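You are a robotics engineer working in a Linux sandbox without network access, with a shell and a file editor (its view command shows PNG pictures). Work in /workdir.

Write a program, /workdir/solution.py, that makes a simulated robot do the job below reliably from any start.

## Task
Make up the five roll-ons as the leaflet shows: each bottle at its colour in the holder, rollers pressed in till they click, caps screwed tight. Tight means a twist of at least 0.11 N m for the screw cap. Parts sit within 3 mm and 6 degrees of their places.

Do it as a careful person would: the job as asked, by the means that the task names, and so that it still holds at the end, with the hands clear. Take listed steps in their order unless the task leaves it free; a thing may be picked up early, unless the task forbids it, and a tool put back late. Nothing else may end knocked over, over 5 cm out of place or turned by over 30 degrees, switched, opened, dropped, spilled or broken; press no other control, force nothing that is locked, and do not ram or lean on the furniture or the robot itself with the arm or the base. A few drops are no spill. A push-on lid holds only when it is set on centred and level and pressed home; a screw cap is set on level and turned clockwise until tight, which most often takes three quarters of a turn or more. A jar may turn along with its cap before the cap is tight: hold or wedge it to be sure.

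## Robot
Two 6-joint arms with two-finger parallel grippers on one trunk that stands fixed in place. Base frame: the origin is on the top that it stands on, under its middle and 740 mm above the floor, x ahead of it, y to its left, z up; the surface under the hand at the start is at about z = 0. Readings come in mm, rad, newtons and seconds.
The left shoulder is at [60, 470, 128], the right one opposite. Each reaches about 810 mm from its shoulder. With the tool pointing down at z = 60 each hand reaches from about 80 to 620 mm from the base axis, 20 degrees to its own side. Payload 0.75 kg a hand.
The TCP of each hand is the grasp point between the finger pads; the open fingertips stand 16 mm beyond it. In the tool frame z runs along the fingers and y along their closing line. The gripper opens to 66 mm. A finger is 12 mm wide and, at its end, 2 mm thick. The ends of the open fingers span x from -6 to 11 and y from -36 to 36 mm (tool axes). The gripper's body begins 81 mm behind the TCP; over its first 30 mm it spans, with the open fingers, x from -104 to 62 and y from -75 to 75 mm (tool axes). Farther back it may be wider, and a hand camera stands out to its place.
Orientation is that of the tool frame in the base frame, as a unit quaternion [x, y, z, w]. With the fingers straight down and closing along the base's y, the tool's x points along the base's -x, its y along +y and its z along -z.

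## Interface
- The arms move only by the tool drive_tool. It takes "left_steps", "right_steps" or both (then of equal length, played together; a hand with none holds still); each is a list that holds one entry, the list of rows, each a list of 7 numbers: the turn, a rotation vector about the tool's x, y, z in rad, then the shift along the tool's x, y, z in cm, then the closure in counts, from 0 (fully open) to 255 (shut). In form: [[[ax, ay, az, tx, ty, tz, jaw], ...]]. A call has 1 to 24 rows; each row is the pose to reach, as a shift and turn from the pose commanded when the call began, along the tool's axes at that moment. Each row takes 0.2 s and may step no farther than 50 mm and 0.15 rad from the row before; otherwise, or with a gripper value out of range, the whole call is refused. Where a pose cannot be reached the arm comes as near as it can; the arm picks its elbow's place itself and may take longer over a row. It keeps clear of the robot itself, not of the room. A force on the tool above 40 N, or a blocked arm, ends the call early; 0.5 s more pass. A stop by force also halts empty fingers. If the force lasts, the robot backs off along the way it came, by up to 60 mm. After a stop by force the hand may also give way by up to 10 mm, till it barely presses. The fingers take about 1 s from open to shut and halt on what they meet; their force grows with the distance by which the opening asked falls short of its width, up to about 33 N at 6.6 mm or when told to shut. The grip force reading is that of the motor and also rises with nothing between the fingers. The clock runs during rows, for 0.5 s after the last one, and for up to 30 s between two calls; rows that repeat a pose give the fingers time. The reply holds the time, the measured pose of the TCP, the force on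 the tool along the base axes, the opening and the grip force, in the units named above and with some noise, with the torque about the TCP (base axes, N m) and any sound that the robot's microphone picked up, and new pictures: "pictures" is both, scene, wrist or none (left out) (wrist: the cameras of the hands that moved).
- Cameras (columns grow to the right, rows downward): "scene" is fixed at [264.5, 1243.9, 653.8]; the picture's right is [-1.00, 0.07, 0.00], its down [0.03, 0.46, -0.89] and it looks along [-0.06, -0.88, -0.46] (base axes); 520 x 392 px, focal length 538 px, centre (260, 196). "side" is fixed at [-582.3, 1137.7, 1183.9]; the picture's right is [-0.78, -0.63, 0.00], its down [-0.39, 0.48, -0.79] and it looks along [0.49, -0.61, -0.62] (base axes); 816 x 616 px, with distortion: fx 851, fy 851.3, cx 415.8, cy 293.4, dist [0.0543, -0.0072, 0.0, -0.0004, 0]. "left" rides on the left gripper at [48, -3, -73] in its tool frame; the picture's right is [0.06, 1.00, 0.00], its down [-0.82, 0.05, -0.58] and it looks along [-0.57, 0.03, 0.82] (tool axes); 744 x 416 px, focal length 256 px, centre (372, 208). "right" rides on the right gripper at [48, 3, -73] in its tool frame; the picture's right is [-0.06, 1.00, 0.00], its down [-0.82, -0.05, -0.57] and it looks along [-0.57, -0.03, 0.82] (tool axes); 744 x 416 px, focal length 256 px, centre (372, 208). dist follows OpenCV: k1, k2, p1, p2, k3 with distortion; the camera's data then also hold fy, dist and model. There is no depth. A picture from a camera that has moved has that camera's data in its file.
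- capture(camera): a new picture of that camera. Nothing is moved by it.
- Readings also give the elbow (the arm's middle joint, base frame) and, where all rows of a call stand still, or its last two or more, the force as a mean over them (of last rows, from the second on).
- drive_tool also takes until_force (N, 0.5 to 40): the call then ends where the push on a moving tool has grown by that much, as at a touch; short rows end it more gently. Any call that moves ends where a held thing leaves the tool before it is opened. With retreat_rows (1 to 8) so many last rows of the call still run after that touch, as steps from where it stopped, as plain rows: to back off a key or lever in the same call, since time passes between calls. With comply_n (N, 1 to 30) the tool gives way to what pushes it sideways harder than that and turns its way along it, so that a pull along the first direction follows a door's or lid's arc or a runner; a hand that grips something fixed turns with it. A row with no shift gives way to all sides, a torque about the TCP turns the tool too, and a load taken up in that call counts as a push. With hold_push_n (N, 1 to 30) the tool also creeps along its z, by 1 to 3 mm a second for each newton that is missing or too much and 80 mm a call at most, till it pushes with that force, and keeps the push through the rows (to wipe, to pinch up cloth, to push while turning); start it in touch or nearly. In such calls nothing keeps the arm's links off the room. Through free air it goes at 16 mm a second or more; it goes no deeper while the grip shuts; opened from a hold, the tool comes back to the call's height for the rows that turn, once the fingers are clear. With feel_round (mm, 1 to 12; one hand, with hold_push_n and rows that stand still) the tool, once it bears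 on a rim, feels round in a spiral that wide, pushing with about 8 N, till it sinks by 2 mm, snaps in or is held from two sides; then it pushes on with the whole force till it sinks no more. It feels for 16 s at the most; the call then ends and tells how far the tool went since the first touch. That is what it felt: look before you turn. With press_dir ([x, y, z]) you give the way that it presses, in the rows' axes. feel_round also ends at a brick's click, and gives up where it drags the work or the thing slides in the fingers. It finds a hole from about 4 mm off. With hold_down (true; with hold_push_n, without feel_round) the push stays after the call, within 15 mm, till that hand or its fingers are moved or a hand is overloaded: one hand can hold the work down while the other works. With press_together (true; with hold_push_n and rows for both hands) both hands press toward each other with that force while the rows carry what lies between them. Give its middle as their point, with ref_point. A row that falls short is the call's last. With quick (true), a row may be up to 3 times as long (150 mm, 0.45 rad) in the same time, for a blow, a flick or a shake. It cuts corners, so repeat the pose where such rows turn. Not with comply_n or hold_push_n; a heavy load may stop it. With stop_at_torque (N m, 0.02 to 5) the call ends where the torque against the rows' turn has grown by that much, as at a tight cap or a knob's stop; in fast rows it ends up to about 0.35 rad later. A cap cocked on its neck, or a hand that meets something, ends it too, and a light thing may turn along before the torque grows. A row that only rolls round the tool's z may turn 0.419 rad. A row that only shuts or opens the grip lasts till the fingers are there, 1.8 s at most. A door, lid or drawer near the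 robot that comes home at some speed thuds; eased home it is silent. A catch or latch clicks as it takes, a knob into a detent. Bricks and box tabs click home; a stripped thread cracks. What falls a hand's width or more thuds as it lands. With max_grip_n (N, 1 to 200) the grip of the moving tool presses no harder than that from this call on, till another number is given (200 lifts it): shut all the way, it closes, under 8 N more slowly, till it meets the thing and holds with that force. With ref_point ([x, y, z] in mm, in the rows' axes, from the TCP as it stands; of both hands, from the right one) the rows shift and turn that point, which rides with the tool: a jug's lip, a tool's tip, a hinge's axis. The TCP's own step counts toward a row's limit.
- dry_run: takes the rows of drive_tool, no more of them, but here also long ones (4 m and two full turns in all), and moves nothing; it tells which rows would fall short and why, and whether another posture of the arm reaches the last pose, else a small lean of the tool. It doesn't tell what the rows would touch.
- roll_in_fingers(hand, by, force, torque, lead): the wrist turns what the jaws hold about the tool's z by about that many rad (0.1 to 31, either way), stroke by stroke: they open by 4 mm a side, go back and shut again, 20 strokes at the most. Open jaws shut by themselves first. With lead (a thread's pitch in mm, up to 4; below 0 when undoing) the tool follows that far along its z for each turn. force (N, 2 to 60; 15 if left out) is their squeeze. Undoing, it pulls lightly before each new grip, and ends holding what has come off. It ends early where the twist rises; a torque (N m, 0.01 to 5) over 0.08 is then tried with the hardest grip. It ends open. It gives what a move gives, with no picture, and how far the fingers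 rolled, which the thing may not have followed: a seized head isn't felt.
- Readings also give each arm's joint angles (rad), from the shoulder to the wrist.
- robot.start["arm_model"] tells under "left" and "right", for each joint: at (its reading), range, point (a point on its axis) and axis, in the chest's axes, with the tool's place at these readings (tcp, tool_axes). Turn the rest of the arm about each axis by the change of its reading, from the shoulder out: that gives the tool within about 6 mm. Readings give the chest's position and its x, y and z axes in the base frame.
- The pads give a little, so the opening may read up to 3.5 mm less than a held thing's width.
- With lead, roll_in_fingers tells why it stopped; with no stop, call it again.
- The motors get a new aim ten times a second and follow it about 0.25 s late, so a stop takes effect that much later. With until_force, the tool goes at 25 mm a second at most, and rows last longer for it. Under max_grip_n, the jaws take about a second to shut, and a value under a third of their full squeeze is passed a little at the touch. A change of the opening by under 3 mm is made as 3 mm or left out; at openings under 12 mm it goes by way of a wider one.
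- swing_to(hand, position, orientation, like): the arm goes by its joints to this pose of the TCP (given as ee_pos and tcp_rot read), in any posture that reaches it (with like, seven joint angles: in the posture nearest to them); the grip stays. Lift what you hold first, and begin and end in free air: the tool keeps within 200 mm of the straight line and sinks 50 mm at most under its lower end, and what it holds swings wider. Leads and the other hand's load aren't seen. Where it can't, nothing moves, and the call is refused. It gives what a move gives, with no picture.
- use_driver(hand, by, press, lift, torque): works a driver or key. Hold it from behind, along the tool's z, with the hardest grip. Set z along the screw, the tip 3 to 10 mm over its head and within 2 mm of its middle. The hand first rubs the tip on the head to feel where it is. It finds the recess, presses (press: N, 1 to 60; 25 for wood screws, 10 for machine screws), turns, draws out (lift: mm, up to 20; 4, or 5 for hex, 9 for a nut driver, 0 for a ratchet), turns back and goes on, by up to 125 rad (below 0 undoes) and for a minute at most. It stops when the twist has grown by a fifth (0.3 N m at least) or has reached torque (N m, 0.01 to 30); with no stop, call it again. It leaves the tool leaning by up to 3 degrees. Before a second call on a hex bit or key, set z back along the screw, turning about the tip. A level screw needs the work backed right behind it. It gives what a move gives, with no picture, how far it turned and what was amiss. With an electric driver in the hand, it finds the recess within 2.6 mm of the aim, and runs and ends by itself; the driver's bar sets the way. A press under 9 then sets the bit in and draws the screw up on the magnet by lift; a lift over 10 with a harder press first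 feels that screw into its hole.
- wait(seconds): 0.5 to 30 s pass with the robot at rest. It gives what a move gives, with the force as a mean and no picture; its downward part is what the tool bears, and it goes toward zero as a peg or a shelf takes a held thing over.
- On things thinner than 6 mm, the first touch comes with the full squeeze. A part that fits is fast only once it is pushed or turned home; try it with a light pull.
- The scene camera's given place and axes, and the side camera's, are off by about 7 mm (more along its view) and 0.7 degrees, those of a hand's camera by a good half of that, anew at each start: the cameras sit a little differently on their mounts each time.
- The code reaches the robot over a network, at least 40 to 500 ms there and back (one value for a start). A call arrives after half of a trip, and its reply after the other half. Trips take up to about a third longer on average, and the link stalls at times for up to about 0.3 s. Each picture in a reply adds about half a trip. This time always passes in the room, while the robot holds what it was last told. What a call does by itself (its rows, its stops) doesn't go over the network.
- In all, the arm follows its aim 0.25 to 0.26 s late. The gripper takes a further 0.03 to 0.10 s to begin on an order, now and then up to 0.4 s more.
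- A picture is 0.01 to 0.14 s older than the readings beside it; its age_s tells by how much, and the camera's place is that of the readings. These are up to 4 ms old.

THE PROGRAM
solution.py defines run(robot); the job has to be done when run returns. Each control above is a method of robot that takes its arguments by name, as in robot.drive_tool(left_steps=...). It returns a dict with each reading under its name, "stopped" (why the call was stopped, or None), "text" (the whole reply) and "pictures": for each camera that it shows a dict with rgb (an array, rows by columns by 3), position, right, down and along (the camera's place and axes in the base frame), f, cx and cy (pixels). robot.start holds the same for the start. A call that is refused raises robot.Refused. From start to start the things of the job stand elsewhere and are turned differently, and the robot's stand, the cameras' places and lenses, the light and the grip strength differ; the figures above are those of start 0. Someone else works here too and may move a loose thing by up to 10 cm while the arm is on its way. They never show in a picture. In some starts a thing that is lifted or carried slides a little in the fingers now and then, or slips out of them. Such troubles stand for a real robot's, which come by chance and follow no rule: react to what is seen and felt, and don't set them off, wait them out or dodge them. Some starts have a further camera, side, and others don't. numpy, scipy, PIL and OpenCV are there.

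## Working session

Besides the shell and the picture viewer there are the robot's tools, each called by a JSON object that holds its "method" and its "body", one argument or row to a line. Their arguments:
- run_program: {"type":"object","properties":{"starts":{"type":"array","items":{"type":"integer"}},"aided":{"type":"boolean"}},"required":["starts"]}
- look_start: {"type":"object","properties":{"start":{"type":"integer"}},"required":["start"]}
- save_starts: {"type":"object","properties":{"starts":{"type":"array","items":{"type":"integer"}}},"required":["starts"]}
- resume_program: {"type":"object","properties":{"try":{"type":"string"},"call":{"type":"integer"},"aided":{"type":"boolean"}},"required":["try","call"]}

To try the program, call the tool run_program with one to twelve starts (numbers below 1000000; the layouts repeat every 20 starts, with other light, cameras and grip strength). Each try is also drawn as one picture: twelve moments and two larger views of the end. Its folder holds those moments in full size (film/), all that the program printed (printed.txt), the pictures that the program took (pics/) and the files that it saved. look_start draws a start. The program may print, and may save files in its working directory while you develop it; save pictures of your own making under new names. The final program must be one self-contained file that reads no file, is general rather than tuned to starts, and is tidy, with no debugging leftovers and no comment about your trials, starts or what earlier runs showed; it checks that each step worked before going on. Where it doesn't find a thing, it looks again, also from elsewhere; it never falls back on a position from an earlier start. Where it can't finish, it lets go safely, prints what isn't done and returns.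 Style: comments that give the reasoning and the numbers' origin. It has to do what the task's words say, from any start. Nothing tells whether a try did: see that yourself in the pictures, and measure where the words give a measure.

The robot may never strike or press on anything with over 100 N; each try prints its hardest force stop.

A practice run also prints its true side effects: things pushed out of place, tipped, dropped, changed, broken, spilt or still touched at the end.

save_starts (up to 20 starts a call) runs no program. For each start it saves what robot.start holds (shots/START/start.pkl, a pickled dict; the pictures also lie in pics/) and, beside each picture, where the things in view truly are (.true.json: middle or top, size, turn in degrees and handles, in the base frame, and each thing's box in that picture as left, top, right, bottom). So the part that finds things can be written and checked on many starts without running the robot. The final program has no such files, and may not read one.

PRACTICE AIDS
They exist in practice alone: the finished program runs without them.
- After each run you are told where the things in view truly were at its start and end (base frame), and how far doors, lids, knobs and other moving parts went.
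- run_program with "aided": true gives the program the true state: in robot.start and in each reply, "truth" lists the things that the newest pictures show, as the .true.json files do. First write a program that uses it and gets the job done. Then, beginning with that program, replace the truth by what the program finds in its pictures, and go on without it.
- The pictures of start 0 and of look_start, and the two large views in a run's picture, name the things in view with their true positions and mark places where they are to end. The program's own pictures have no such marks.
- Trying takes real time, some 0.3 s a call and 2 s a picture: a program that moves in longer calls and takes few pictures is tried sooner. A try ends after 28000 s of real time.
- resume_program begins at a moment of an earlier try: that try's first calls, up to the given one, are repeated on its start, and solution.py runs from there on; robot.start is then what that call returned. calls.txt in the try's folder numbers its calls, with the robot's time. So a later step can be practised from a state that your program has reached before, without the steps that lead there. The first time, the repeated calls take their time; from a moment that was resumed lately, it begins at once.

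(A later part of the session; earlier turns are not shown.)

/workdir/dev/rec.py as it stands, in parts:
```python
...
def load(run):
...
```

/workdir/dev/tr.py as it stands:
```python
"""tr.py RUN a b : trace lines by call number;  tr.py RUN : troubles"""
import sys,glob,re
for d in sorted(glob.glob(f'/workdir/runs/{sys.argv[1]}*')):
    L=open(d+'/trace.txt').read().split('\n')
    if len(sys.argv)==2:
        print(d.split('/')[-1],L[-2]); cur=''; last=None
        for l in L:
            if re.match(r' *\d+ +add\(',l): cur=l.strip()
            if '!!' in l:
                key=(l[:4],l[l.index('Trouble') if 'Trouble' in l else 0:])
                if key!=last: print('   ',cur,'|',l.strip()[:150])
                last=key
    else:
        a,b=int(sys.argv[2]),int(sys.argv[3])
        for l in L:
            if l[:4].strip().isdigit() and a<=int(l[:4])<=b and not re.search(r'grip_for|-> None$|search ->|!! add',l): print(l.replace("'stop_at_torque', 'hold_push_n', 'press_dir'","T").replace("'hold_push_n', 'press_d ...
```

```bash
cd /workdir/dev && cat > z6.py <<'EOF'
"""every call in which a hand without a stop option bears > 12 N, with the lever arm"""
import sys,glob,os,numpy as np
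from rec import load
np.set_printoptions(precision=0,suppress=True,linewidth=200)
for d in sorted(glob.glob(f'/workdir/runs/{sys.argv[1]}*')):
    n=0; last=-9
    for name,k,r in load(os.path.basename(d)):
        if name in('note','start','refused'): continue
        n+=1
        if name!='drive_tool' or 'hold_push_n' in k: continue
        s='left' if 'left_steps' in k else 'right'; F=np.array(r[s+'_wrist_force']); Mo=np.array(r[s+'_moment'])
        if F[2]>float(sys.argv[2]):
            print(d[-3:],n,s[0],np.array(r[s+'_ee_pos']),'gap',r[s+'_finger_gap'],'F',F,'lever',np.array([-Mo[1],Mo[0]])/F[2]*1e3)
EOF
python z6.py 033_start135 12 | tail -32; echo; python z6.py 03 17 | awk '{print $1}' | uniq -c
```

```text
135 245 r [292.  18. 100.] gap 17.4 F [-2. -7. 16.] lever [9. 1.]
135 737 r [362. -22.  31.] gap 27.8 F [ 0. -1. 12.] lever [-20. -16.]
135 796 l [365. -34.  27.] gap 42.7 F [ 5. -5. 14.] lever [-78.  40.]
135 797 l [365. -34.  27.] gap 42.7 F [-3.  6. 13.] lever [-78.  38.]
135 798 l [365. -35.  27.] gap 42.7 F [-2.  5. 15.] lever [-77.  49.]
135 799 l [365. -36.  27.] gap 42.7 F [-1.  5. 18.] lever [-73.  33.]
135 800 l [364. -36.  27.] gap 42.7 F [ 4. -1. 22.] lever [-70.  35.]
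135 801 l [364. -36.  27.] gap 42.7 F [ 4. -2. 24.] lever [-73.  34.]
135 803 l [365. -35.  27.] gap 42.7 F [ 5. -5. 27.] lever [-73.  40.]
135 804 l [365. -34.  26.] gap 42.7 F [ 3. -0. 28.] lever [-70.  36.]
135 805 l [365. -34.  26.] gap 42.7 F [-0.  6. 30.] lever [-75.  37.]
135 806 l [365. -35.  26.] gap 42.7 F [-3. 10. 29.] lever [-70.  29.]
135 807 l [365. -36.  26.] gap 42.7 F [ 7. -4. 37.] lever [-71.  37.]
135 808 l [365. -35.  27.] gap 42.7 F [ 5. -4. 39.] lever [-69.  37.]
135 809 l [365. -35.  27.] gap 27.2 F [ 4. -1. 36.] lever [-66.  34.]
Traceback (most recent call last):
  File "/workdir/dev/z6.py", line 7, in <module>
    for name,k,r in load(os.path.basename(d)):
                    ~~~~^^^^^^^^^^^^^^^^^^^^^
  File "/workdir/dev/rec.py", line 32, in load
    with open(run,'rb') as f:
         ~~~~^^^^^^^^^^
FileNotFoundError: [Errno 2] No such file or directory: '/workdir/runs/030_start49/log.pkl'
```

```bash
cd /workdir/dev && python tr.py 033_start122 318 536 185 | grep -v "find_holder\|clear_hands\|search(\|set_down(\|take(\|grab(\|offer\|add("
```

```text
 322    close_on(R,roller,<276.4 -208.4 10.6 y0 s0.87 n83>) -> gap 17.4 held <-0.2 0.0 29.0 y180>
 326   see_held(R) -> <212.0 2.4 26.5 y90> held<-0.5 -0.0 30.2 y-180 s0.76 n50>
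 327      ~ ['until_force'] <211.0 1.7 29.8 y-90> F[0.  1.4 2.1] gap17.4 stopped in row 7 (right hand): the force on the tool changed by as much as was asked; the comma ['snap'] q5 -0.3
 328   let_go(R) -> <211.3 1.8 29.7 y-90> F[0.7 2.5 0.5] gap32.5  ['snap']
 329  set_down -> <211.1 2.4 -0.0 y90>
 335   spot(roller) -> [<210.2 1.7 1.2 y-0 s0.72 n49>]
 342    close_on(L,roller,<210.8 1.2 1.0 y0 s0.76 n67>) -> gap 17.4 held <1.3 0.0 28.5 y180>
 346   see_held(L) -> <277.2 108.6 149.1 y-176> held<0.7 0.1 29.5 y-180 s0.69 n43>
 346   see_base(roller,2,<276.4 108.7 8.0 y94>) -> <277.0 108.8 7.3 y95 s0.77 n51>
 348   see_held(L) -> <278.0 108.5 113.9 y-176 t1> held<1.1 0.1 28.8 y-180 s0.66 n40>
 348   see_base(roller,2,<277.0 108.8 7.3 y95 s0.77 n51>) -> <276.6 108.9 7.2 y95 s1.00 n63>
 350   see_held(L) -> <276.8 109.7 93.5 y-176> held<0.8 0.1 29.1 y-180 s0.77 n47>
 350   see_base(roller,2,<276.6 108.9 7.2 y95 s1.00 n63>) -> <275.9 108.8 8.2 y95 s1.00 n52>
 357  lower(L,<275.9 108.8 8.2 y95 s1.00 n52>,3.22) -> False foot [-1.1 -1.2 70.4] <276.2 108.0 107.6 y4> F[ 0.  -1.9 12.4] gap17.4  
 360   see_held(L) -> <276.8 112.9 134.1 y-176 t2> held<1.5 0.1 28.7 y180 s0.59 n39>
 360   see_base(roller,2,<276.4 108.7 8.0 y94>) -> <276.7 108.3 7.4 y93 s0.82 n60>
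 362   see_held(L) -> <278.5 106.9 112.2 y-176> held<1.4 0.0 28.8 y180 s0.58 n38>
 362   see_base(roller,2,<276.7 108.3 7.4 y93 s0.82 n60>) -> <276.0 107.9 7.5 y93 s0.95 n55>
 364   see_held(L) -> <276.0 107.2 94.0 y-176> held<0.9 0.1 30.6 y-180 s0.50 n30>
 364   see_base(roller,2,<276.0 107.9 7.5 y93 s0.95 n55>) -> <276.3 107.5 8.2 y93 s0.98 n53>
 371  lower(L,<276.3 107.5 8.2 y93 s0.98 n53>,3.22) -> True foot [-0.2 -0.6 68.5] <275.7 107.4 107.4 y4> F[-1.2  5.6 13.7] gap17.4  
 372  press(L,16) -> <280.8 106.2 101.8 y4> F[ 1.6  2.9 17.4] gap17.4  
 373  press(L,23) -> <281.6 105.2 101.6 y4> F[ 1.9  2.7 24.5] gap17.4  
 374  press(L,30) -> <282.0 104.5 97.6 y5> F[-1.   7.4 32.5] gap17.4  
 378  let_go(L) -> <273.5 107.4 96.4 y4> F[-1.9  4.2 -0.3] gap32.5  
 392   close_on(L,roller,<277.9 108.9 72.4 y94 s0.46 n42>) -> gap 17.6 held <-0.7 0.0 28.4 y180>
 393  press(L,16) -> <280.5 104.6 100.4 y4> F[-2.6  2.4 17.8] gap17.4  
 394  press(L,23) -> <282.0 104.0 100.0 y4> F[-2.7  6.1 24.8] gap17.4  
 395  press(L,30) -> <283.5 103.5 99.1 y4> F[-3.7  8.8 30.2] gap17.4  
 399  let_go(L) -> <280.9 106.9 98.8 y5> F[-0.6  2.4 -0.2] gap32.5  
 413   !! grab Trouble('the roller is not between the fingers')
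 419   spot(roller) -> []
 424   spot(roller) -> [<282.8 -161.1 11.1 y-0 s0.90 n43>]
 426  bare_place(R,roller) -> <210.0 0.0 0.0 y90>
 430   spot(roller) -> [<281.9 -161.0 11.4 y0 s0.89 n67> <287.4 -113.1 11.3 y-0 s0.81 n44>]
 435    close_on(R,roller,<282.0 -160.5 10.3 y-0 s0.89 n77>) -> gap 17.4 held <1.9 0.0 28.7 y-180>
 439   see_held(R) -> <211.5 1.3 29.7 y90> held<1.7 -0.2 29.3 y180 s0.77 n40>
 442   let_go(R) -> <210.6 -3.3 28.7 y-91> F[-0.8 -1.3  0.5] gap32.5  ['snap']
 443  set_down -> <212.5 2.7 -0.0 y90>
 449   spot(roller) -> []
 449   !! take Trouble('the roller is no longer there')
 455   spot(roller) -> [<210.4 -1.9 -0.3 y0 s0.77 n37>]
 458   spot(roller) -> []
 458   !! take Trouble('the roller is no longer there')
 463   spot(roller) -> [<211.2 -1.3 -0.1 y-0 s0.73 n36>]
 466   spot(roller) -> [<210.8 -0.1 0.4 y-0 s0.70 n43>]
 477    close_on(L,roller,<210.7 0.8 -1.2 y-0 s0.70 n57>) -> gap 17.4 held <5.5 0.0 28.7 y180>
 481   see_held(L) -> <276.4 110.8 146.6 y-176> held<6.0 0.0 29.2 y180 s0.67 n37>
 481   see_base(roller,2,<276.4 108.7 8.0 y94>) -> <277.1 109.3 7.5 y95 s0.60 n50>
 483   see_held(L) -> <277.9 108.5 108.2 y-177> held<6.0 -0.0 29.4 y180 s0.71 n40>
 483   see_base(roller,2,<277.1 109.3 7.5 y95 s0.60 n50>) -> <276.1 109.6 7.3 y95 s0.73 n69>
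 485   see_held(L) -> <277.8 107.7 98.6 y-176> held<6.0 0.0 29.4 y180 s0.71 n40>
 485   see_base(roller,2,<276.1 109.6 7.3 y95 s0.73 n69>) -> <276.6 108.9 7.1 y95 s0.67 n60>
 490  lower(L,<276.6 108.9 7.1 y95 s0.67 n60>,3.22) -> False foot [-1.7  2.2 87.4] <277.6 107.5 124.3 y4> F[-1.8 -2.1 21.1] gap17.4  
 494   see_held(L) -> <281.7 114.8 127.3 y-175 t2> held<5.5 -0.1 29.3 y180 s0.59 n32>
 494   see_base(roller,2,<276.4 108.7 8.0 y94>) -> <276.9 108.9 7.2 y96 s0.74 n64>
 496   see_held(L) -> <280.6 110.9 110.2 y-175> held<5.5 -0.1 29.2 y180 s0.43 n23>
 496   see_base(roller,2,<276.9 108.9 7.2 y96 s0.74 n64>) -> <276.0 108.8 7.4 y96 s0.83 n75>
 498   see_held(L) -> <276.8 107.9 99.7 y-176> held<5.8 -0.0 29.2 y180 s0.58 n31>
 498   see_base(roller,2,<276.0 108.8 7.4 y96 s0.83 n75>) -> <274.9 108.3 7.8 y96 s0.82 n70>
 503  lower(L,<274.9 108.3 7.8 y96 s0.82 n70>,3.22) -> False foot [-0.9  1.  87.8] <276.9 107.7 125.2 y4> F[ 0.6 -1.2 18.9] gap17.4  
 507   see_held(L) -> <275.1 109.5 132.7 y-176 t2> held<5.5 -0.0 29.3 y180 s0.46 n25>
 507   see_base(roller,2,<276.4 108.7 8.0 y94>) -> <276.1 108.4 7.7 y96 s0.84 n74>
 509   see_held(L) -> <277.2 109.0 109.5 y-175> held<5.7 0.2 28.9 y-180 s0.51 n27>
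 509   see_base(roller,2,<276.1 108.4 7.7 y96 s0.84 n74>) -> <275.2 108.5 7.7 y96 s0.75 n70>
 511   see_held(L) -> <277.0 107.9 99.5 y-175> held<5.7 0.0 29.2 y-180 s0.51 n27>
 511   see_base(roller,2,<275.2 108.5 7.7 y96 s0.75 n70>) -> <274.7 108.3 8.0 y96 s0.78 n65>
 516  lower(L,<274.7 108.3 8.0 y96 s0.78 n65>,3.22) -> False foot [-1.2  1.  87.7] <276.8 107.4 125.2 y4> F[ 3.1 -1.7 17.9] gap17.4  
 520   see_held(L) -> <275.0 108.4 133.7 y-176 t2> held<5.6 -0.0 29.0 y-180 s0.46 n25>
 520   see_base(roller,2,<276.4 108.7 8.0 y94>) -> <276.8 108.6 7.0 y95 s0.71 n61>
 522   see_held(L) -> <276.8 107.7 107.8 y-176> held<5.7 0.3 28.9 y-180 s0.52 n28>
 522   see_base(roller,2,<276.8 108.6 7.0 y95 s0.71 n61>) -> <277.9 108.3 7.1 y95 s0.69 n65>
 524   see_held(L) -> <277.1 108.8 98.5 y-176> held<5.7 0.1 29.0 y-180 s0.53 n28>
 524   see_base(roller,2,<277.9 108.3 7.1 y95 s0.69 n65>) -> <278.3 108.4 7.4 y95 s0.60 n57>
 529  lower(L,<278.3 108.4 7.4 y95 s0.60 n57>,3.22) -> False foot [-1.3 -0.1 89.5] <281.6 107.6 126.3 y4> F[-0.8  0.1 23.1] gap17.4  
 536  press(L,12) -> <299.3 113.7 119.1 y4> F[-0.1  1.  -0.3] gap17.4  
```

```bash
cd /workdir/dev && for r in 031 032 033; do python z6.py $r 11; done > /tmp/f.txt; wc -l /tmp/f.txt; awk '{ if ($0 !~ /gap (17|18|27|28|30|31|26)\./) print }' /tmp/f.txt | grep -v "^135" | head -40
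```

```text
226 /tmp/f.txt
t62 873 l [208.  -4.  30.] gap 42.9 F [-2. -4. 11.] lever [86. 15.]
t62 876 l [209.  -4.  31.] gap 42.9 F [-6.  0. 15.] lever [103.  -3.]
t62 877 l [209.  -4.  31.] gap 42.9 F [-4. -6. 15.] lever [91.  5.]
t62 878 l [210.  -4.  31.] gap 42.9 F [-6. -5. 15.] lever [100.  -2.]
t62 879 l [210.  -3.  31.] gap 42.9 F [-5. -4. 16.] lever [97. 10.]
t62 880 l [211.  -4.  31.] gap 42.9 F [-6. -4. 17.] lever [93.  4.]
t62 981 l [211.  -3.  30.] gap 42.7 F [-2.  1. 11.] lever [ 72. -12.]
102 730 l [212.  -7.  30.] gap 42.2 F [ 0.  0. 12.] lever [72. -7.]
102 731 l [211.  -6.  30.] gap 42.2 F [-1.  3. 12.] lever [ 78. -13.]
102 732 l [211.  -6.  30.] gap 42.2 F [ 0.  2. 14.] lever [70. -7.]
102 733 l [212.  -6.  30.] gap 42.2 F [-0.  2. 16.] lever [ 70. -10.]
102 735 l [212.  -6.  30.] gap 42.2 F [-2. 10. 16.] lever [ 79. -19.]
102 736 l [212.  -6.  30.] gap 42.2 F [-2.  8. 17.] lever [ 70. -14.]
102 737 l [212.  -6.  30.] gap 42.2 F [ 1.  3. 19.] lever [ 75. -10.]
102 738 l [212.  -6.  30.] gap 42.2 F [-1.  9. 19.] lever [ 78. -17.]
102 739 l [212.  -6.  30.] gap 42.2 F [ 1.  5. 22.] lever [78. -9.]
102 740 l [211.  -7.  30.] gap 42.2 F [ 0.  5. 24.] lever [ 76. -10.]
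102 840 l [212.  -3.  30.] gap 42.5 F [-1. -1. 12.] lever [ 79. -13.]
102 942 l [212.  -1.  30.] gap 42.2 F [-3.  0. 11.] lever [ 75. -23.]
102 943 l [212.  -2.  30.] gap 42.2 F [-1. -0. 13.] lever [73. -8.]
102 944 l [211.  -1.  30.] gap 42.2 F [-3.  4. 15.] lever [ 78. -23.]
115 749 l [360. -38.  27.] gap 43.3 F [ 1. -1. 12.] lever [-54.  37.]
115 750 l [360. -39.  27.] gap 43.3 F [ 3. -5. 12.] lever [-69.  41.]
115 751 l [360. -38.  28.] gap 43.3 F [ 3. -4. 17.] lever [-80.  50.]
115 752 l [359. -37.  27.] gap 43.3 F [-0.  3. 17.] lever [-72.  45.]
115 753 l [359. -37.  27.] gap 43.3 F [ 4. -0. 20.] lever [-81.  46.]
115 754 l [360. -38.  27.] gap 43.3 F [ 6. -4. 22.] lever [-74.  39.]
115 755 l [359. -38.  28.] gap 43.3 F [ 5.  2. 22.] lever [-74.  36.]
115 757 l [359. -38.  27.] gap 43.3 F [ 0.  7. 24.] lever [-76.  36.]
115 758 l [360. -38.  27.] gap 43.3 F [ 1.  9. 27.] lever [-76.  31.]
115 759 l [359. -38.  27.] gap 43.3 F [ 5.  1. 30.] lever [-73.  36.]
115 760 l [360. -38.  27.] gap 43.3 F [ 9. -2. 37.] lever [-74.  34.]
115 761 l [360. -38.  27.] gap 43.3 F [ 9. -0. 38.] lever [-74.  32.]
115 762 l [359. -38.  27.] gap 43.3 F [ 5.  4. 37.] lever [-74.  31.]
115 843 l [357. -37.  27.] gap 42.9 F [ 5. -7. 12.] lever [-78.  54.]
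115 844 l [358. -38.  27.] gap 42.9 F [ 2. -4. 13.] lever [-72.  51.]
115 845 l [357. -36.  27.] gap 42.9 F [-2.  2. 13.] lever [-79.  58.]
115 846 l [357. -36.  26.] gap 42.9 F [-4.  4. 15.] lever [-68.  49.]
115 847 l [358. -37.  27.] gap 42.9 F [-2.  5. 18.] lever [-71.  39.]
115 848 l [359. -38.  27.] gap 42.9 F [ 3. -6. 21.] lever [-72.  48.]
```

```bash
cd /workdir/dev && awk '{ if ($0 !~ /gap (17|18|27|28|30|31|26)\./) print }' /tmp/f.txt | grep -v "^135\|^115\|^102\|^t62" | head; cat y2.py; for r in 032 033; do python y2.py $r; done; python tr.py 033_start125 84 150 175 | grep -v "find_holder\|clear_hands\|search(\|set_down(\|take(\|grab(\|offer\|add("
```

```text
import glob,re,sys,collections
C=collections.Counter()
for d in sorted(glob.glob(f'/workdir/runs/{sys.argv[1]}*')):
    L=open(d+'/trace.txt').read().split('\n'); kind=None; pressed=False; buf=[]
    for l in L:
        m=re.match(r' *(\d+) +add\((\w+),(\d)',l)
        if m: kind,k=m.group(2),m.group(3)
        if 'offer ->' in l: buf=[]
        elif 'lower(' in l:
            pressed=any('press(' in b for b in buf); st=any('~' in b and 'until' in b for b in buf)
            ok='True' in l
            C[kind,pressed,ok]+=1
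            if pressed or not ok: print(d[-7:],kind,k,'stop' if st else '    ',re.sub(r'lower\(.*?\) ->','',l.strip())[:130])
        else: buf.append(l)
for k in sorted(C): print(k,C[k])
('bottle', False, True) 55
('cap', False, True) 52
('roller', False, True) 55
tart122 roller 2      357   False foot [-1.1 -1.2 70.4] <276.2 108.0 107.6 y4> F[ 0.  -1.9 12.4] gap17.4
tart122 roller 2      490   False foot [-1.7  2.2 87.4] <277.6 107.5 124.3 y4> F[-1.8 -2.1 21.1] gap17.4
tart122 roller 2      503   False foot [-0.9  1.  87.8] <276.9 107.7 125.2 y4> F[ 0.6 -1.2 18.9] gap17.4
tart122 roller 2      516   False foot [-1.2  1.  87.7] <276.8 107.4 125.2 y4> F[ 3.1 -1.7 17.9] gap17.4
tart122 roller 2      529   False foot [-1.3 -0.1 89.5] <281.6 107.6 126.3 y4> F[-0.8  0.1 23.1] gap17.4
tart125 bottle 1      96   False foot [-0.7  3.  20.1] <274.9 141.8 98.1 y141> F[ 4.8 -1.5 14.2] gap30.7
tart125 bottle 1      112   False foot [ 0.3  3.1 22.3] <275.2 140.2 97.1 y141> F[ 1.6 -2.3 13.1] gap30.7
tart129 roller 4      523   False foot [ 0.5  0.3 72. ] <412.4 51.2 109.0 y-95> F[-2.7  5.8 11.2] gap17.5
('bottle', False, False) 2
('bottle', False, True) 60
('cap', False, True) 53
('roller', False, False) 6
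('roller', False, True) 58
  85   see_held(L) -> <272.6 146.7 101.9 y-39 t2> held<-0.1 0.1 70.5 y-180 s0.74 n90>
  85   see_base(bottle,1,<272.4 142.8 8.0 y-129>) -> <272.9 142.2 7.9 y-129>
  87   see_held(L) -> <274.2 141.6 60.4 y-40> held<0.0 0.2 69.8 y-180 s0.78 n94>
  87   see_base(bottle,1,<272.9 142.2 7.9 y-129>) -> <272.8 142.1 8.4 y-129>
  89   see_held(L) -> <273.4 142.2 46.5 y-40> held<0.1 0.1 69.5 y-180 s0.80 n98>
  89   see_base(bottle,1,<272.8 142.1 8.4 y-129>) -> <272.8 142.2 8.5 y-129>
  96  lower(L,<272.8 142.2 8.5 y-129>,-0.69) -> False foot [-0.7  3.  20.1] <274.9 141.8 98.1 y141> F[ 4.8 -1.5 14.2] gap30.7  
 100   see_held(L) -> <268.6 146.2 96.0 y-39 t2> held<1.1 0.1 67.2 y-180 s0.53 n65>
 100   see_base(bottle,1,<272.4 142.8 8.0 y-129>) -> <273.3 142.2 7.5 y-129>
 102   see_held(L) -> <272.1 141.6 64.9 y-39> held<1.6 0.1 66.1 y180 s0.47 n58>
 102   see_base(bottle,1,<273.3 142.2 7.5 y-129>) -> <272.8 142.2 8.2 y-129>
 104   see_held(L) -> <272.4 141.7 47.5 y-40> held<1.3 0.2 66.6 y-180 s0.56 n69>
 104   see_base(bottle,1,<272.8 142.2 8.2 y-129>) -> <272.7 142.2 8.2 y-129>
 112  lower(L,<272.7 142.2 8.2 y-129>,-0.69) -> False foot [ 0.3  3.1 22.3] <275.2 140.2 97.1 y141> F[ 1.6 -2.3 13.1] gap30.7  
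 115   see_held(L) -> <269.5 148.5 98.2 y-39 t2> held<1.1 -0.0 65.4 y180 s0.40 n48>
 115   see_base(bottle,1,<272.4 142.8 8.0 y-129>) -> <273.4 141.9 7.8 y-129>
 117   see_held(L) -> <272.4 139.8 63.1 y-40> held<1.0 0.0 65.4 y180 s0.36 n43>
 117   see_base(bottle,1,<273.4 141.9 7.8 y-129>) -> <273.0 141.7 9.0 y-130>
 119   see_held(L) -> <272.3 140.2 50.1 y-40> held<0.9 0.0 65.6 y180 s0.33 n40>
 119   see_base(bottle,1,<273.0 141.7 9.0 y-130>) -> <272.7 142.2 8.4 y-129>
 127  bare_place(R,bottle) -> <255.0 0.0 0.0 y90>
 133   see_held(L) -> <257.8 -3.4 32.0 y91> held<-0.8 -0.0 59.9 y180 s0.48 n60>
 134      ~ ['until_force'] <255.3 -4.5 68.4 y-90> F[-0.7  3.2 -0.3] gap30.7 stopped in row 7 (left hand): the force on the tool changed by as much as was asked; the comman  q
 135      ~ ['until_force'] <255.0 -6.0 67.6 y-90> F[-1.   3.7  0. ] gap30.7 stopped in row 5 (left hand): the force on the tool changed by as much as was asked; the comman  q
 136      ~ ['until_force'] <254.7 -4.7 68.7 y-90> F[-2.6  6.8 -0.9] gap30.7 stopped in row 4 (left hand): the force on the tool changed by as much as was asked; the comman  q
 137   let_go(L) -> <254.8 -4.6 69.5 y-90> F[-3.2  7.3 -0.8] gap45.8  
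 138  set_down -> <255.2 -4.8 0.0 y90>
 141   spot(bottle) -> [<256.0 -4.8 0.6 y1 s0.95 n79 c1> <229.6 371.1 2.0 y92 s0.81 n35 c2> <291.0 330.1 2.3 y-9 s0.98 n79 c3>]
 144   spot(bottle) -> [<254.9 -5.5 3.7 y90 s0.79 n88 c1> <231.9 380.3 0.8 y-2 s0.75 n57 c2> <237.6 298.8 3.5 y4 s0.53 n42 c2> <290.1 261.9 3.4 y18 s0.59 n34 c3> <244.3 511.3 
 150    close_on(L,bottle,<254.6 -5.3 1.8 y89 s0.79 n143>) -> gap 30.7 held <2.8 0.0 43.7 y-180>
```

```bash
cd /workdir/dev; wc -l p1_arm.py p2_see.py p3_hand.py p4_job.py main.py; cat p1_arm.py
```

```text
   248 p1_arm.py
   414 p2_see.py
   111 p3_hand.py
   490 p4_job.py
  1266 main.py
  2529 total
"""Makes up five roll-ons: bottles into the holder, rollers pressed in, caps screwed tight.

The joints are soft and read some degrees off, so nothing is placed by dead reckoning. Each arm is first
calibrated against the holder. After that a part is brought to its place by a hand camera that sees the
part and the place in one picture, and the last millimetres are made by touch.

Lengths are in mm, angles in rad, forces in N.
"""
import copy
import itertools

import cv2
import numpy as np
from scipy.spatial.transform import Rotation


class Trouble(Exception):
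    """A step did not work. The hands are cleared and the step is begun again."""


# ---------------------------------------------------------------- geometry

UP = np.array([0.0, 0.0, 1.0])
SIDEWAYS = np.array([0.0, 1.0, 0.0])


def rot(vector):
    return cv2.Rodrigues(np.asarray(vector, float))[0]


def rotvec(R):
    return Rotation.from_matrix(R).as_rotvec()


def unit(v):
    return v / np.linalg.norm(v, axis=-1, keepdims=True)


def wrap(angle, period=2 * np.pi):
    return (angle + period / 2) % period - period / 2


def apart(a, b):
    """Distance between two points, seen from above."""
    return np.hypot(a[0] - b[0], a[1] - b[1])


def upright(heading, lean=0.0):
    """Tool axes with the fingers down. The hand camera looks towards the heading; the lean is about the
    closing line and, below zero, brings the camera's side down."""
    return rot(UP * heading) @ rot(SIDEWAYS * (np.pi + lean))


def heading_of(R):
    return np.arctan2(-R[0, 1], R[1, 1])


class Pose:
    """A frame: origin p and axes R. Calling it maps points out of the frame."""

    neighbours = ()  # of a loose part: the others of its kind that were seen with it

    def __init__(self, p=(0, 0, 0), R=np.eye(3)):
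        self.p, self.R = np.array(p, float), R

    def __call__(self, points):
        return np.asarray(points) @ self.R.T + self.p

    def __mul__(self, other):
        return Pose(self(other.p), self.R @ other.R)

    def inverse(self):
        return Pose(-self.p @ self.R, self.R.T)

    def raised(self, by):
        return Pose(self.p + UP * by, self.R)

    def nudged(self, step):
        return Pose(self.p + step[:3], rot(step[3:]) @ self.R)

    def minus(self, other):
        return np.r_[self.p - other.p, rotvec(self.R @ other.R.T)]

    @property
    def yaw(self):
        return np.arctan2(self.R[1, 0], self.R[0, 0])

    @property
    def tilt(self):
        return np.arccos(np.clip(self.R[2, 2], -1, 1))


def standing(p, yaw=0.0):
    return Pose(p, rot(UP * yaw))


# ---------------------------------------------------------------- arms

JOINTS = [0, 1, 3, 4, 5, 6]  # the third of the seven listed joints is fixed
WAIST_STOP = 1.315  # past 1.335 the controller holds the arm back from the trunk
SLACK = np.array([5, 8, 6, 2, 2, 3]) * 1e-3  # how far friction lets each joint trail its command
STIFFNESS = 1.2  # N for each mm that the command lies beyond a contact
FULL_GAP = 66.0


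class Arm:
    """Kinematics and straight moves. Angles q are the motors'; the links stand at q + error."""

    def __init__(self, robot, side):
        self.robot, self.side, self.sign = robot, side, 1 if side == 'left' else -1
        model = robot.start['arm_model'][side]
        at, points = np.array(model['at']), np.array(model['point'])
        self.shoulder = np.round(points[1] + robot.start['chest position'])
        self.upper = np.round((points[3] - points[1]) @ rot(-UP * self.sign * at[0]) @ rot(SIDEWAYS * at[1]))
        self.forearm, self.wrist = np.round(np.linalg.norm([points[3] - points[5], model['tcp'] - points[5]], axis=1))
        self.limits = np.array(model['range'])[JOINTS] + np.outer([0.1, 0.05, 0.1, 0.1, 0.04, 0.05], [1, -1])
        self.crank = np.arctan2(self.upper[0], self.upper[2])  # the elbow's angle at full stretch
        self.limits[0, 1], self.limits[2, 0] = WAIST_STOP, self.crank + 0.25
        self.error, self.aim, self.jaw, self.sounds = np.zeros(6), None, 0, []
        self.read(robot.start)

    def fk(self, q):
        turn = -self.sign * UP
        upper = rot(turn * q[0]) @ rot(SIDEWAYS * q[1])
        fore = upper @ rot(SIDEWAYS * q[2])
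        R = fore @ rot(turn * q[3]) @ rot(SIDEWAYS * q[4]) @ rot(turn * q[5])
        return Pose(self.shoulder + upper @ self.upper + fore[:, 2] * self.forearm + R[:, 2] * self.wrist, R)

    def ik(self, tool):
        """Elbow-up angles; out of reach, those of the stretched arm. The wrist's axes meet in a point, which
        fixes the first three."""
        w = tool.p - tool.R[:, 2] * self.wrist - self.shoulder
        a, b, crank = np.linalg.norm(self.upper), self.forearm, self.crank
        cosine = np.clip((w @ w - a * a - b * b) / (2 * a * b), -1, 1)
        bend, waist = np.arccos(cosine), np.arctan2(w[1], w[0])
        shoulder = np.arctan2(np.hypot(w[0], w[1]), w[2]) - np.arctan2(b * np.sin(bend), a + b * cosine) - crank
        M = (rot(UP * waist) @ rot(SIDEWAYS * (shoulder + bend + crank))).T @ tool.R
        return np.array([-self.sign * waist, shoulder, bend + crank, -self.sign * np.arctan2(M[1, 2], M[0, 2]),
                         np.arccos(np.clip(M[2, 2], -1, 1)), -self.sign * np.arctan2(M[2, 1], -M[2, 0])])

    def solve(self, tool):
        """Motor angles within their limits for a true pose, or None."""
        q = wrap(self.ik(tool) - self.error)
        return q if np.all((q > self.limits[:, 0]) & (q < self.limits[:, 1])) else None

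    def reaches(self, tool, spare=6.0):
        """Reach ends at full stretch and at the waist's stop; keep some spare towards both."""
        out = np.r_[unit(tool.p[:2] - self.shoulder[:2]), 0]
        further = Pose(tool.p + spare * (out - self.sign * np.cross(UP, out)), tool.R)
        return self.solve(tool) is not None and self.solve(further) is not None

    def eased(self, tool):
        """The same point, with the tool tipped by as little as it takes to reach it."""
        out = np.r_[unit(tool.p[:2] - self.shoulder[:2]), 0]
        axes = np.cross(out, UP), -self.sign * out, unit(np.cross(out, UP) - self.sign * out)
        for tip, axis, turn in itertools.product(np.arange(0, 0.61, 0.03), axes, (0, 0.2, -0.2)):
            tipped = Pose(tool.p, rot(axis * tip) @ rot(UP * turn) @ tool.R)
            if self.reaches(tipped, 2.0):
                return tipped
        raise Trouble('a place is out of reach')

    def read(self, reply):
        """Takes in a reply. The angles come from the pose, which is given more finely than they are."""
        told = Pose(reply[self.side + '_ee_pos'], Rotation.from_quat(reply[self.side + '_tcp_rot']).as_matrix())
        self.q = self.ik(told)
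        self.aim = self.q if self.aim is None else self.q + np.clip(self.aim - self.q, -SLACK, SLACK)
        self.gap, self.force = reply[self.side + '_finger_gap'], np.array(reply[self.side + '_wrist_force'])
        self.stopped = reply.get('stopped')
        self.sounds.append(str(reply.get('heard', '')))

    @property
    def tool(self):
        return self.fk(self.q + self.error)

    @property
    def down(self):
        """The way down in the tool's axes."""
        return [float(-part) for part in self.tool.R[2]]

    def play(self, aims, **options):
        """One call that takes the command through these motor angles."""
        start = self.fk(self.aim).inverse()
        steps = [start * self.fk(aim) for aim in aims]
        rows = [[*map(float, rotvec(step.R)), *map(float, step.p / 10), self.jaw] for step in steps]
        try:
            reply = self.robot.drive_tool(**{self.side + '_steps': [rows]}, **options)
        except self.robot.Refused as reason:
            raise Trouble('a move was refused: %s' % reason)
        self.aim = aims[-1]
        self.read(reply)

    def line(self, goal, step):
        """Motor angles along a straight line. The tool turns about the vertical, the way that the wrist's
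        range allows, so that what it carries stays upright."""
        a, b = self.tool, self.fk(goal + self.error)
        about = self.sign * (goal[5] - self.q[5] - goal[0] + self.q[0])
        spin = about + wrap(heading_of(b.R) - heading_of(a.R) - about)
        rest = rotvec(rot(-UP * spin) @ b.R @ a.R.T)
        count = int(max(np.linalg.norm(b.p - a.p) / step, (abs(spin) + np.linalg.norm(rest)) / 0.12)) + 1
        path = []
        for t in np.arange(1, count + 1) / count:
            rough = self.q + t * (goal - self.q)
            exact = self.ik(Pose(a.p + t * (b.p - a.p), rot(UP * spin * t) @ rot(rest * t) @ a.R))
            path.append(np.clip(rough + wrap(exact - self.error - rough), *self.limits.T))
        return path

    def follow(self, path, **options):
        """Runs through the path with each joint's command ahead by its slack, so that the joint arrives."""
        before, lead, aims = self.q, self.aim - self.q, [self.aim]
        for q in path:
            lead = np.where(np.abs(q - before) > 0.0008 / len(path), np.sign(q - before) * SLACK, lead)
            step = self.fk(q + lead).minus(self.fk(aims[-1]))
            parts = int(max(np.linalg.norm(step[:3]) / 45, np.linalg.norm(step[3:]) / 0.14)) + 1  # a row's limits
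            aims += list(np.linspace(aims[-1], q + lead, parts + 1)[1:])
            before = q
        for call in np.array_split(aims[1:], len(aims) // 24 + 1) if path else ():
            self.play(call, **options)
            if self.stopped:
                return

    def move(self, tool, step=30.0, within=None, **options):
        """Straight to a true pose, step mm a row. Stick-slip leaves about 0.7 mm, anew with each try,
        so with 'within' the move is repeated till it is that near."""
        goal = self.solve(tool)
        if goal is None:
            raise Trouble('a place is out of reach')
        for _ in range(6 if within else 1):
            self.follow(self.line(goal, step), **options)
            if self.stopped and not options:
                raise Trouble('a move was stopped: %s' % self.stopped)
            if self.stopped or not within or np.linalg.norm((self.tool.p - tool.p) * [1, 1, 0.5]) < within:
                return

    def set_jaw(self, gap):
        """The opening for the moves that follow."""
        self.jaw = int(round(255 * (1 - gap / FULL_GAP)))

    def grip(self, gap):
        self.set_jaw(gap)
        self.play([self.aim] * 2)

    def relax(self):
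        """Takes a downward push off. Left on, it would drive the hand down as the fingers open."""
        height = self.tool.p[2]
        for _ in range(5):
            if self.force[2] < 3.5 or self.tool.p[2] > height + 0.7:
                return
            self.play([self.ik(self.fk(self.aim).raised(min(self.force[2] / STIFFNESS, 10.0)))])
```

```bash
cd /workdir/dev; cat p3_hand.py
```

```text
from p2_see import *  # DEV
# ---------------------------------------------------------------- hands

# The hand cameras' nominal poses in the tool frame; each start's own are found from the fingertips.
MOUNTS = {'left': Pose([47.6, -3.0, -72.9], rot([-0.4900, -0.4619, 1.4592])),
          'right': Pose([47.8, 3.0, -73.2], rot([-0.4690, -0.4978, 1.5740]))}
TRAVEL_HEIGHT = 175.0  # a carried bottle's foot then passes 25 mm over a capped one


def hand_hull(gap):
    """Points on the parts of the hand that come down lowest: fingers, camera and the body's underside."""
    fingers = [[x, sign * (gap / 2 + y), z] for sign in (1, -1) for z, y, xs in
               ((16, 2, (-2, 8)), (-4, 11, (-8, 12)), (-24, 19, (-15, 17)), (-50, 26, (-25, 0, 20))) for x in xs]
    camera = [[x, y, z] for x, z in ((65, -61), (48, -73)) for y in (-22, 0, 22)]
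    body = [[x, y, -81] for x in np.linspace(-104, 62, 9) for y in np.linspace(-75, 75, 8)]
    return np.array(fingers + camera + body)


class Hand(Arm):
    """An arm with its camera. 'kind' tells what it carries; 'gripped' and 'held' are that part's poses in
    the tool frame when it was taken and when it was last seen."""

    def __init__(self, robot, side):
        super().__init__(robot, side)
        self.mount, self.kind, self.gripped, self.held = MOUNTS[side], None, None, None

    def play(self, aims, **options):
        kind, gap = self.kind, self.gap
        super().play(aims, **options)
        if kind and self.gap < gap - 4:
            if self.gap < 6:  # with a wider gap the fingers may still have it by its neck
                self.kind = None
            raise Trouble('the %s slipped in the fingers' % kind.name)

    def look(self):
        picture = self.robot.capture(camera=self.side)['pictures'][self.side]
        view = View(picture, self.tool * self.mount)
        for hull, sign in itertools.product(FINGER_HULLS, (1, -1)):
            view.hide(self.tool((hull + SIDEWAYS * self.gap / 2) * [1, sign, 1]))
        if self.kind:
            self.see_held(view)
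        return view

    def find_mount(self, view):
        """Where the camera sits, from where it sees the open fingertips."""
        own = view.placed(MOUNTS[self.side])
        own.free[3:-3, 3:-3] = 1
        fingers = fit(own, finger_outline(self.gap), Pose(), [5, 5, 5, 0.006, 0.006, 0.006], (30, 20, 10, 5, 3, 2))
        return fingers.inverse() * own.camera, fingers.support

    def travel(self, tool):
        """To a pose, or as near to its axes as the arm gets: up, across and down."""
        if apart(tool.p, self.tool.p) > 15 or np.linalg.norm(tool.minus(self.tool)[3:]) > 0.5:
            self.rise()
            if tool.p[2] < TRAVEL_HEIGHT - 10:
                self.move(self.eased(Pose([*tool.p[:2], TRAVEL_HEIGHT], tool.R)))
        self.move(self.eased(tool))

    def rise(self):
        if self.tool.p[2] < TRAVEL_HEIGHT - 10:
            self.move(self.eased(Pose([*self.tool.p[:2], TRAVEL_HEIGHT], self.tool.R)))

    def park(self):
        """Out of the other hand's way."""
        if self.tool.p[1] * self.sign < 290 or self.tool.p[2] < TRAVEL_HEIGHT - 10:
            self.travel(Pose([250, self.sign * 330, 200], upright(-self.sign * np.pi / 2)))

    def close_on(self, kind, part):
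        """Shuts the fingers, which centre and square the part between them."""
        self.grip(0)
        if not kind.width - 3.5 < self.gap < kind.width + 1:  # the pads give by up to 3.5 mm
            self.grip(kind.opening)
            raise Trouble('the fingers did not shut on the %s' % kind.name)
        self.gripped = self.tool.inverse() * standing(part.p, heading_of(self.tool.R))
        self.gripped.p[1] = 0
        self.kind, self.held = kind, self.gripped

    def let_go(self):
        self.relax()
        kind, self.kind = self.kind, None
        self.grip(kind.opening)

    def leave(self):
        """Lets go and rises till the fingertips are 14 mm over the part."""
        rise = self.kind.height - self.kind.hold + 20
        self.let_go()
        self.move(self.eased(self.tool.raised(rise)), 15)

    def see_held(self, view):
        """Fits the carried part anew, as it may have slid down, and hides it in the view."""
        own, down = view.placed(self.mount), -self.gripped.R[:, 2]
        slides = np.arange(0, self.kind.shoulder - self.kind.hold + 8, 2.5)  # any further and it would be gone
        fits = [fit(own, self.kind.edges, Pose(self.gripped.p + down * slide, self.gripped.R),
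                    [0.8, 0.4, 1.2, 0.008, 0.012, 0.005], (5, 3, 2)) for slide in slides]
        known = self.gripped.p, self.held.p  # the picture must speak clearly for any other place
        self.held = max(fits, key=lambda pose: pose.support - sum(0.06 for p in known if np.linalg.norm(pose.p - p) > 3))
        for solid in self.kind.solids:
            view.hide((self.tool * self.held)(solid))

    @property
    def lean(self):
        """The lean with which the carried part was gripped."""
        return np.arcsin(self.gripped.R[0, 2])

    def pose_for(self, foot, yaw):
        """The tool pose at which the carried part stands upright at foot."""
        return standing(foot, yaw) * self.held.inverse()

    def height_over(self, base):
        """The height of the carried part's foot in a frame."""
        return (base.inverse() * self.tool * self.held).p[2]
```

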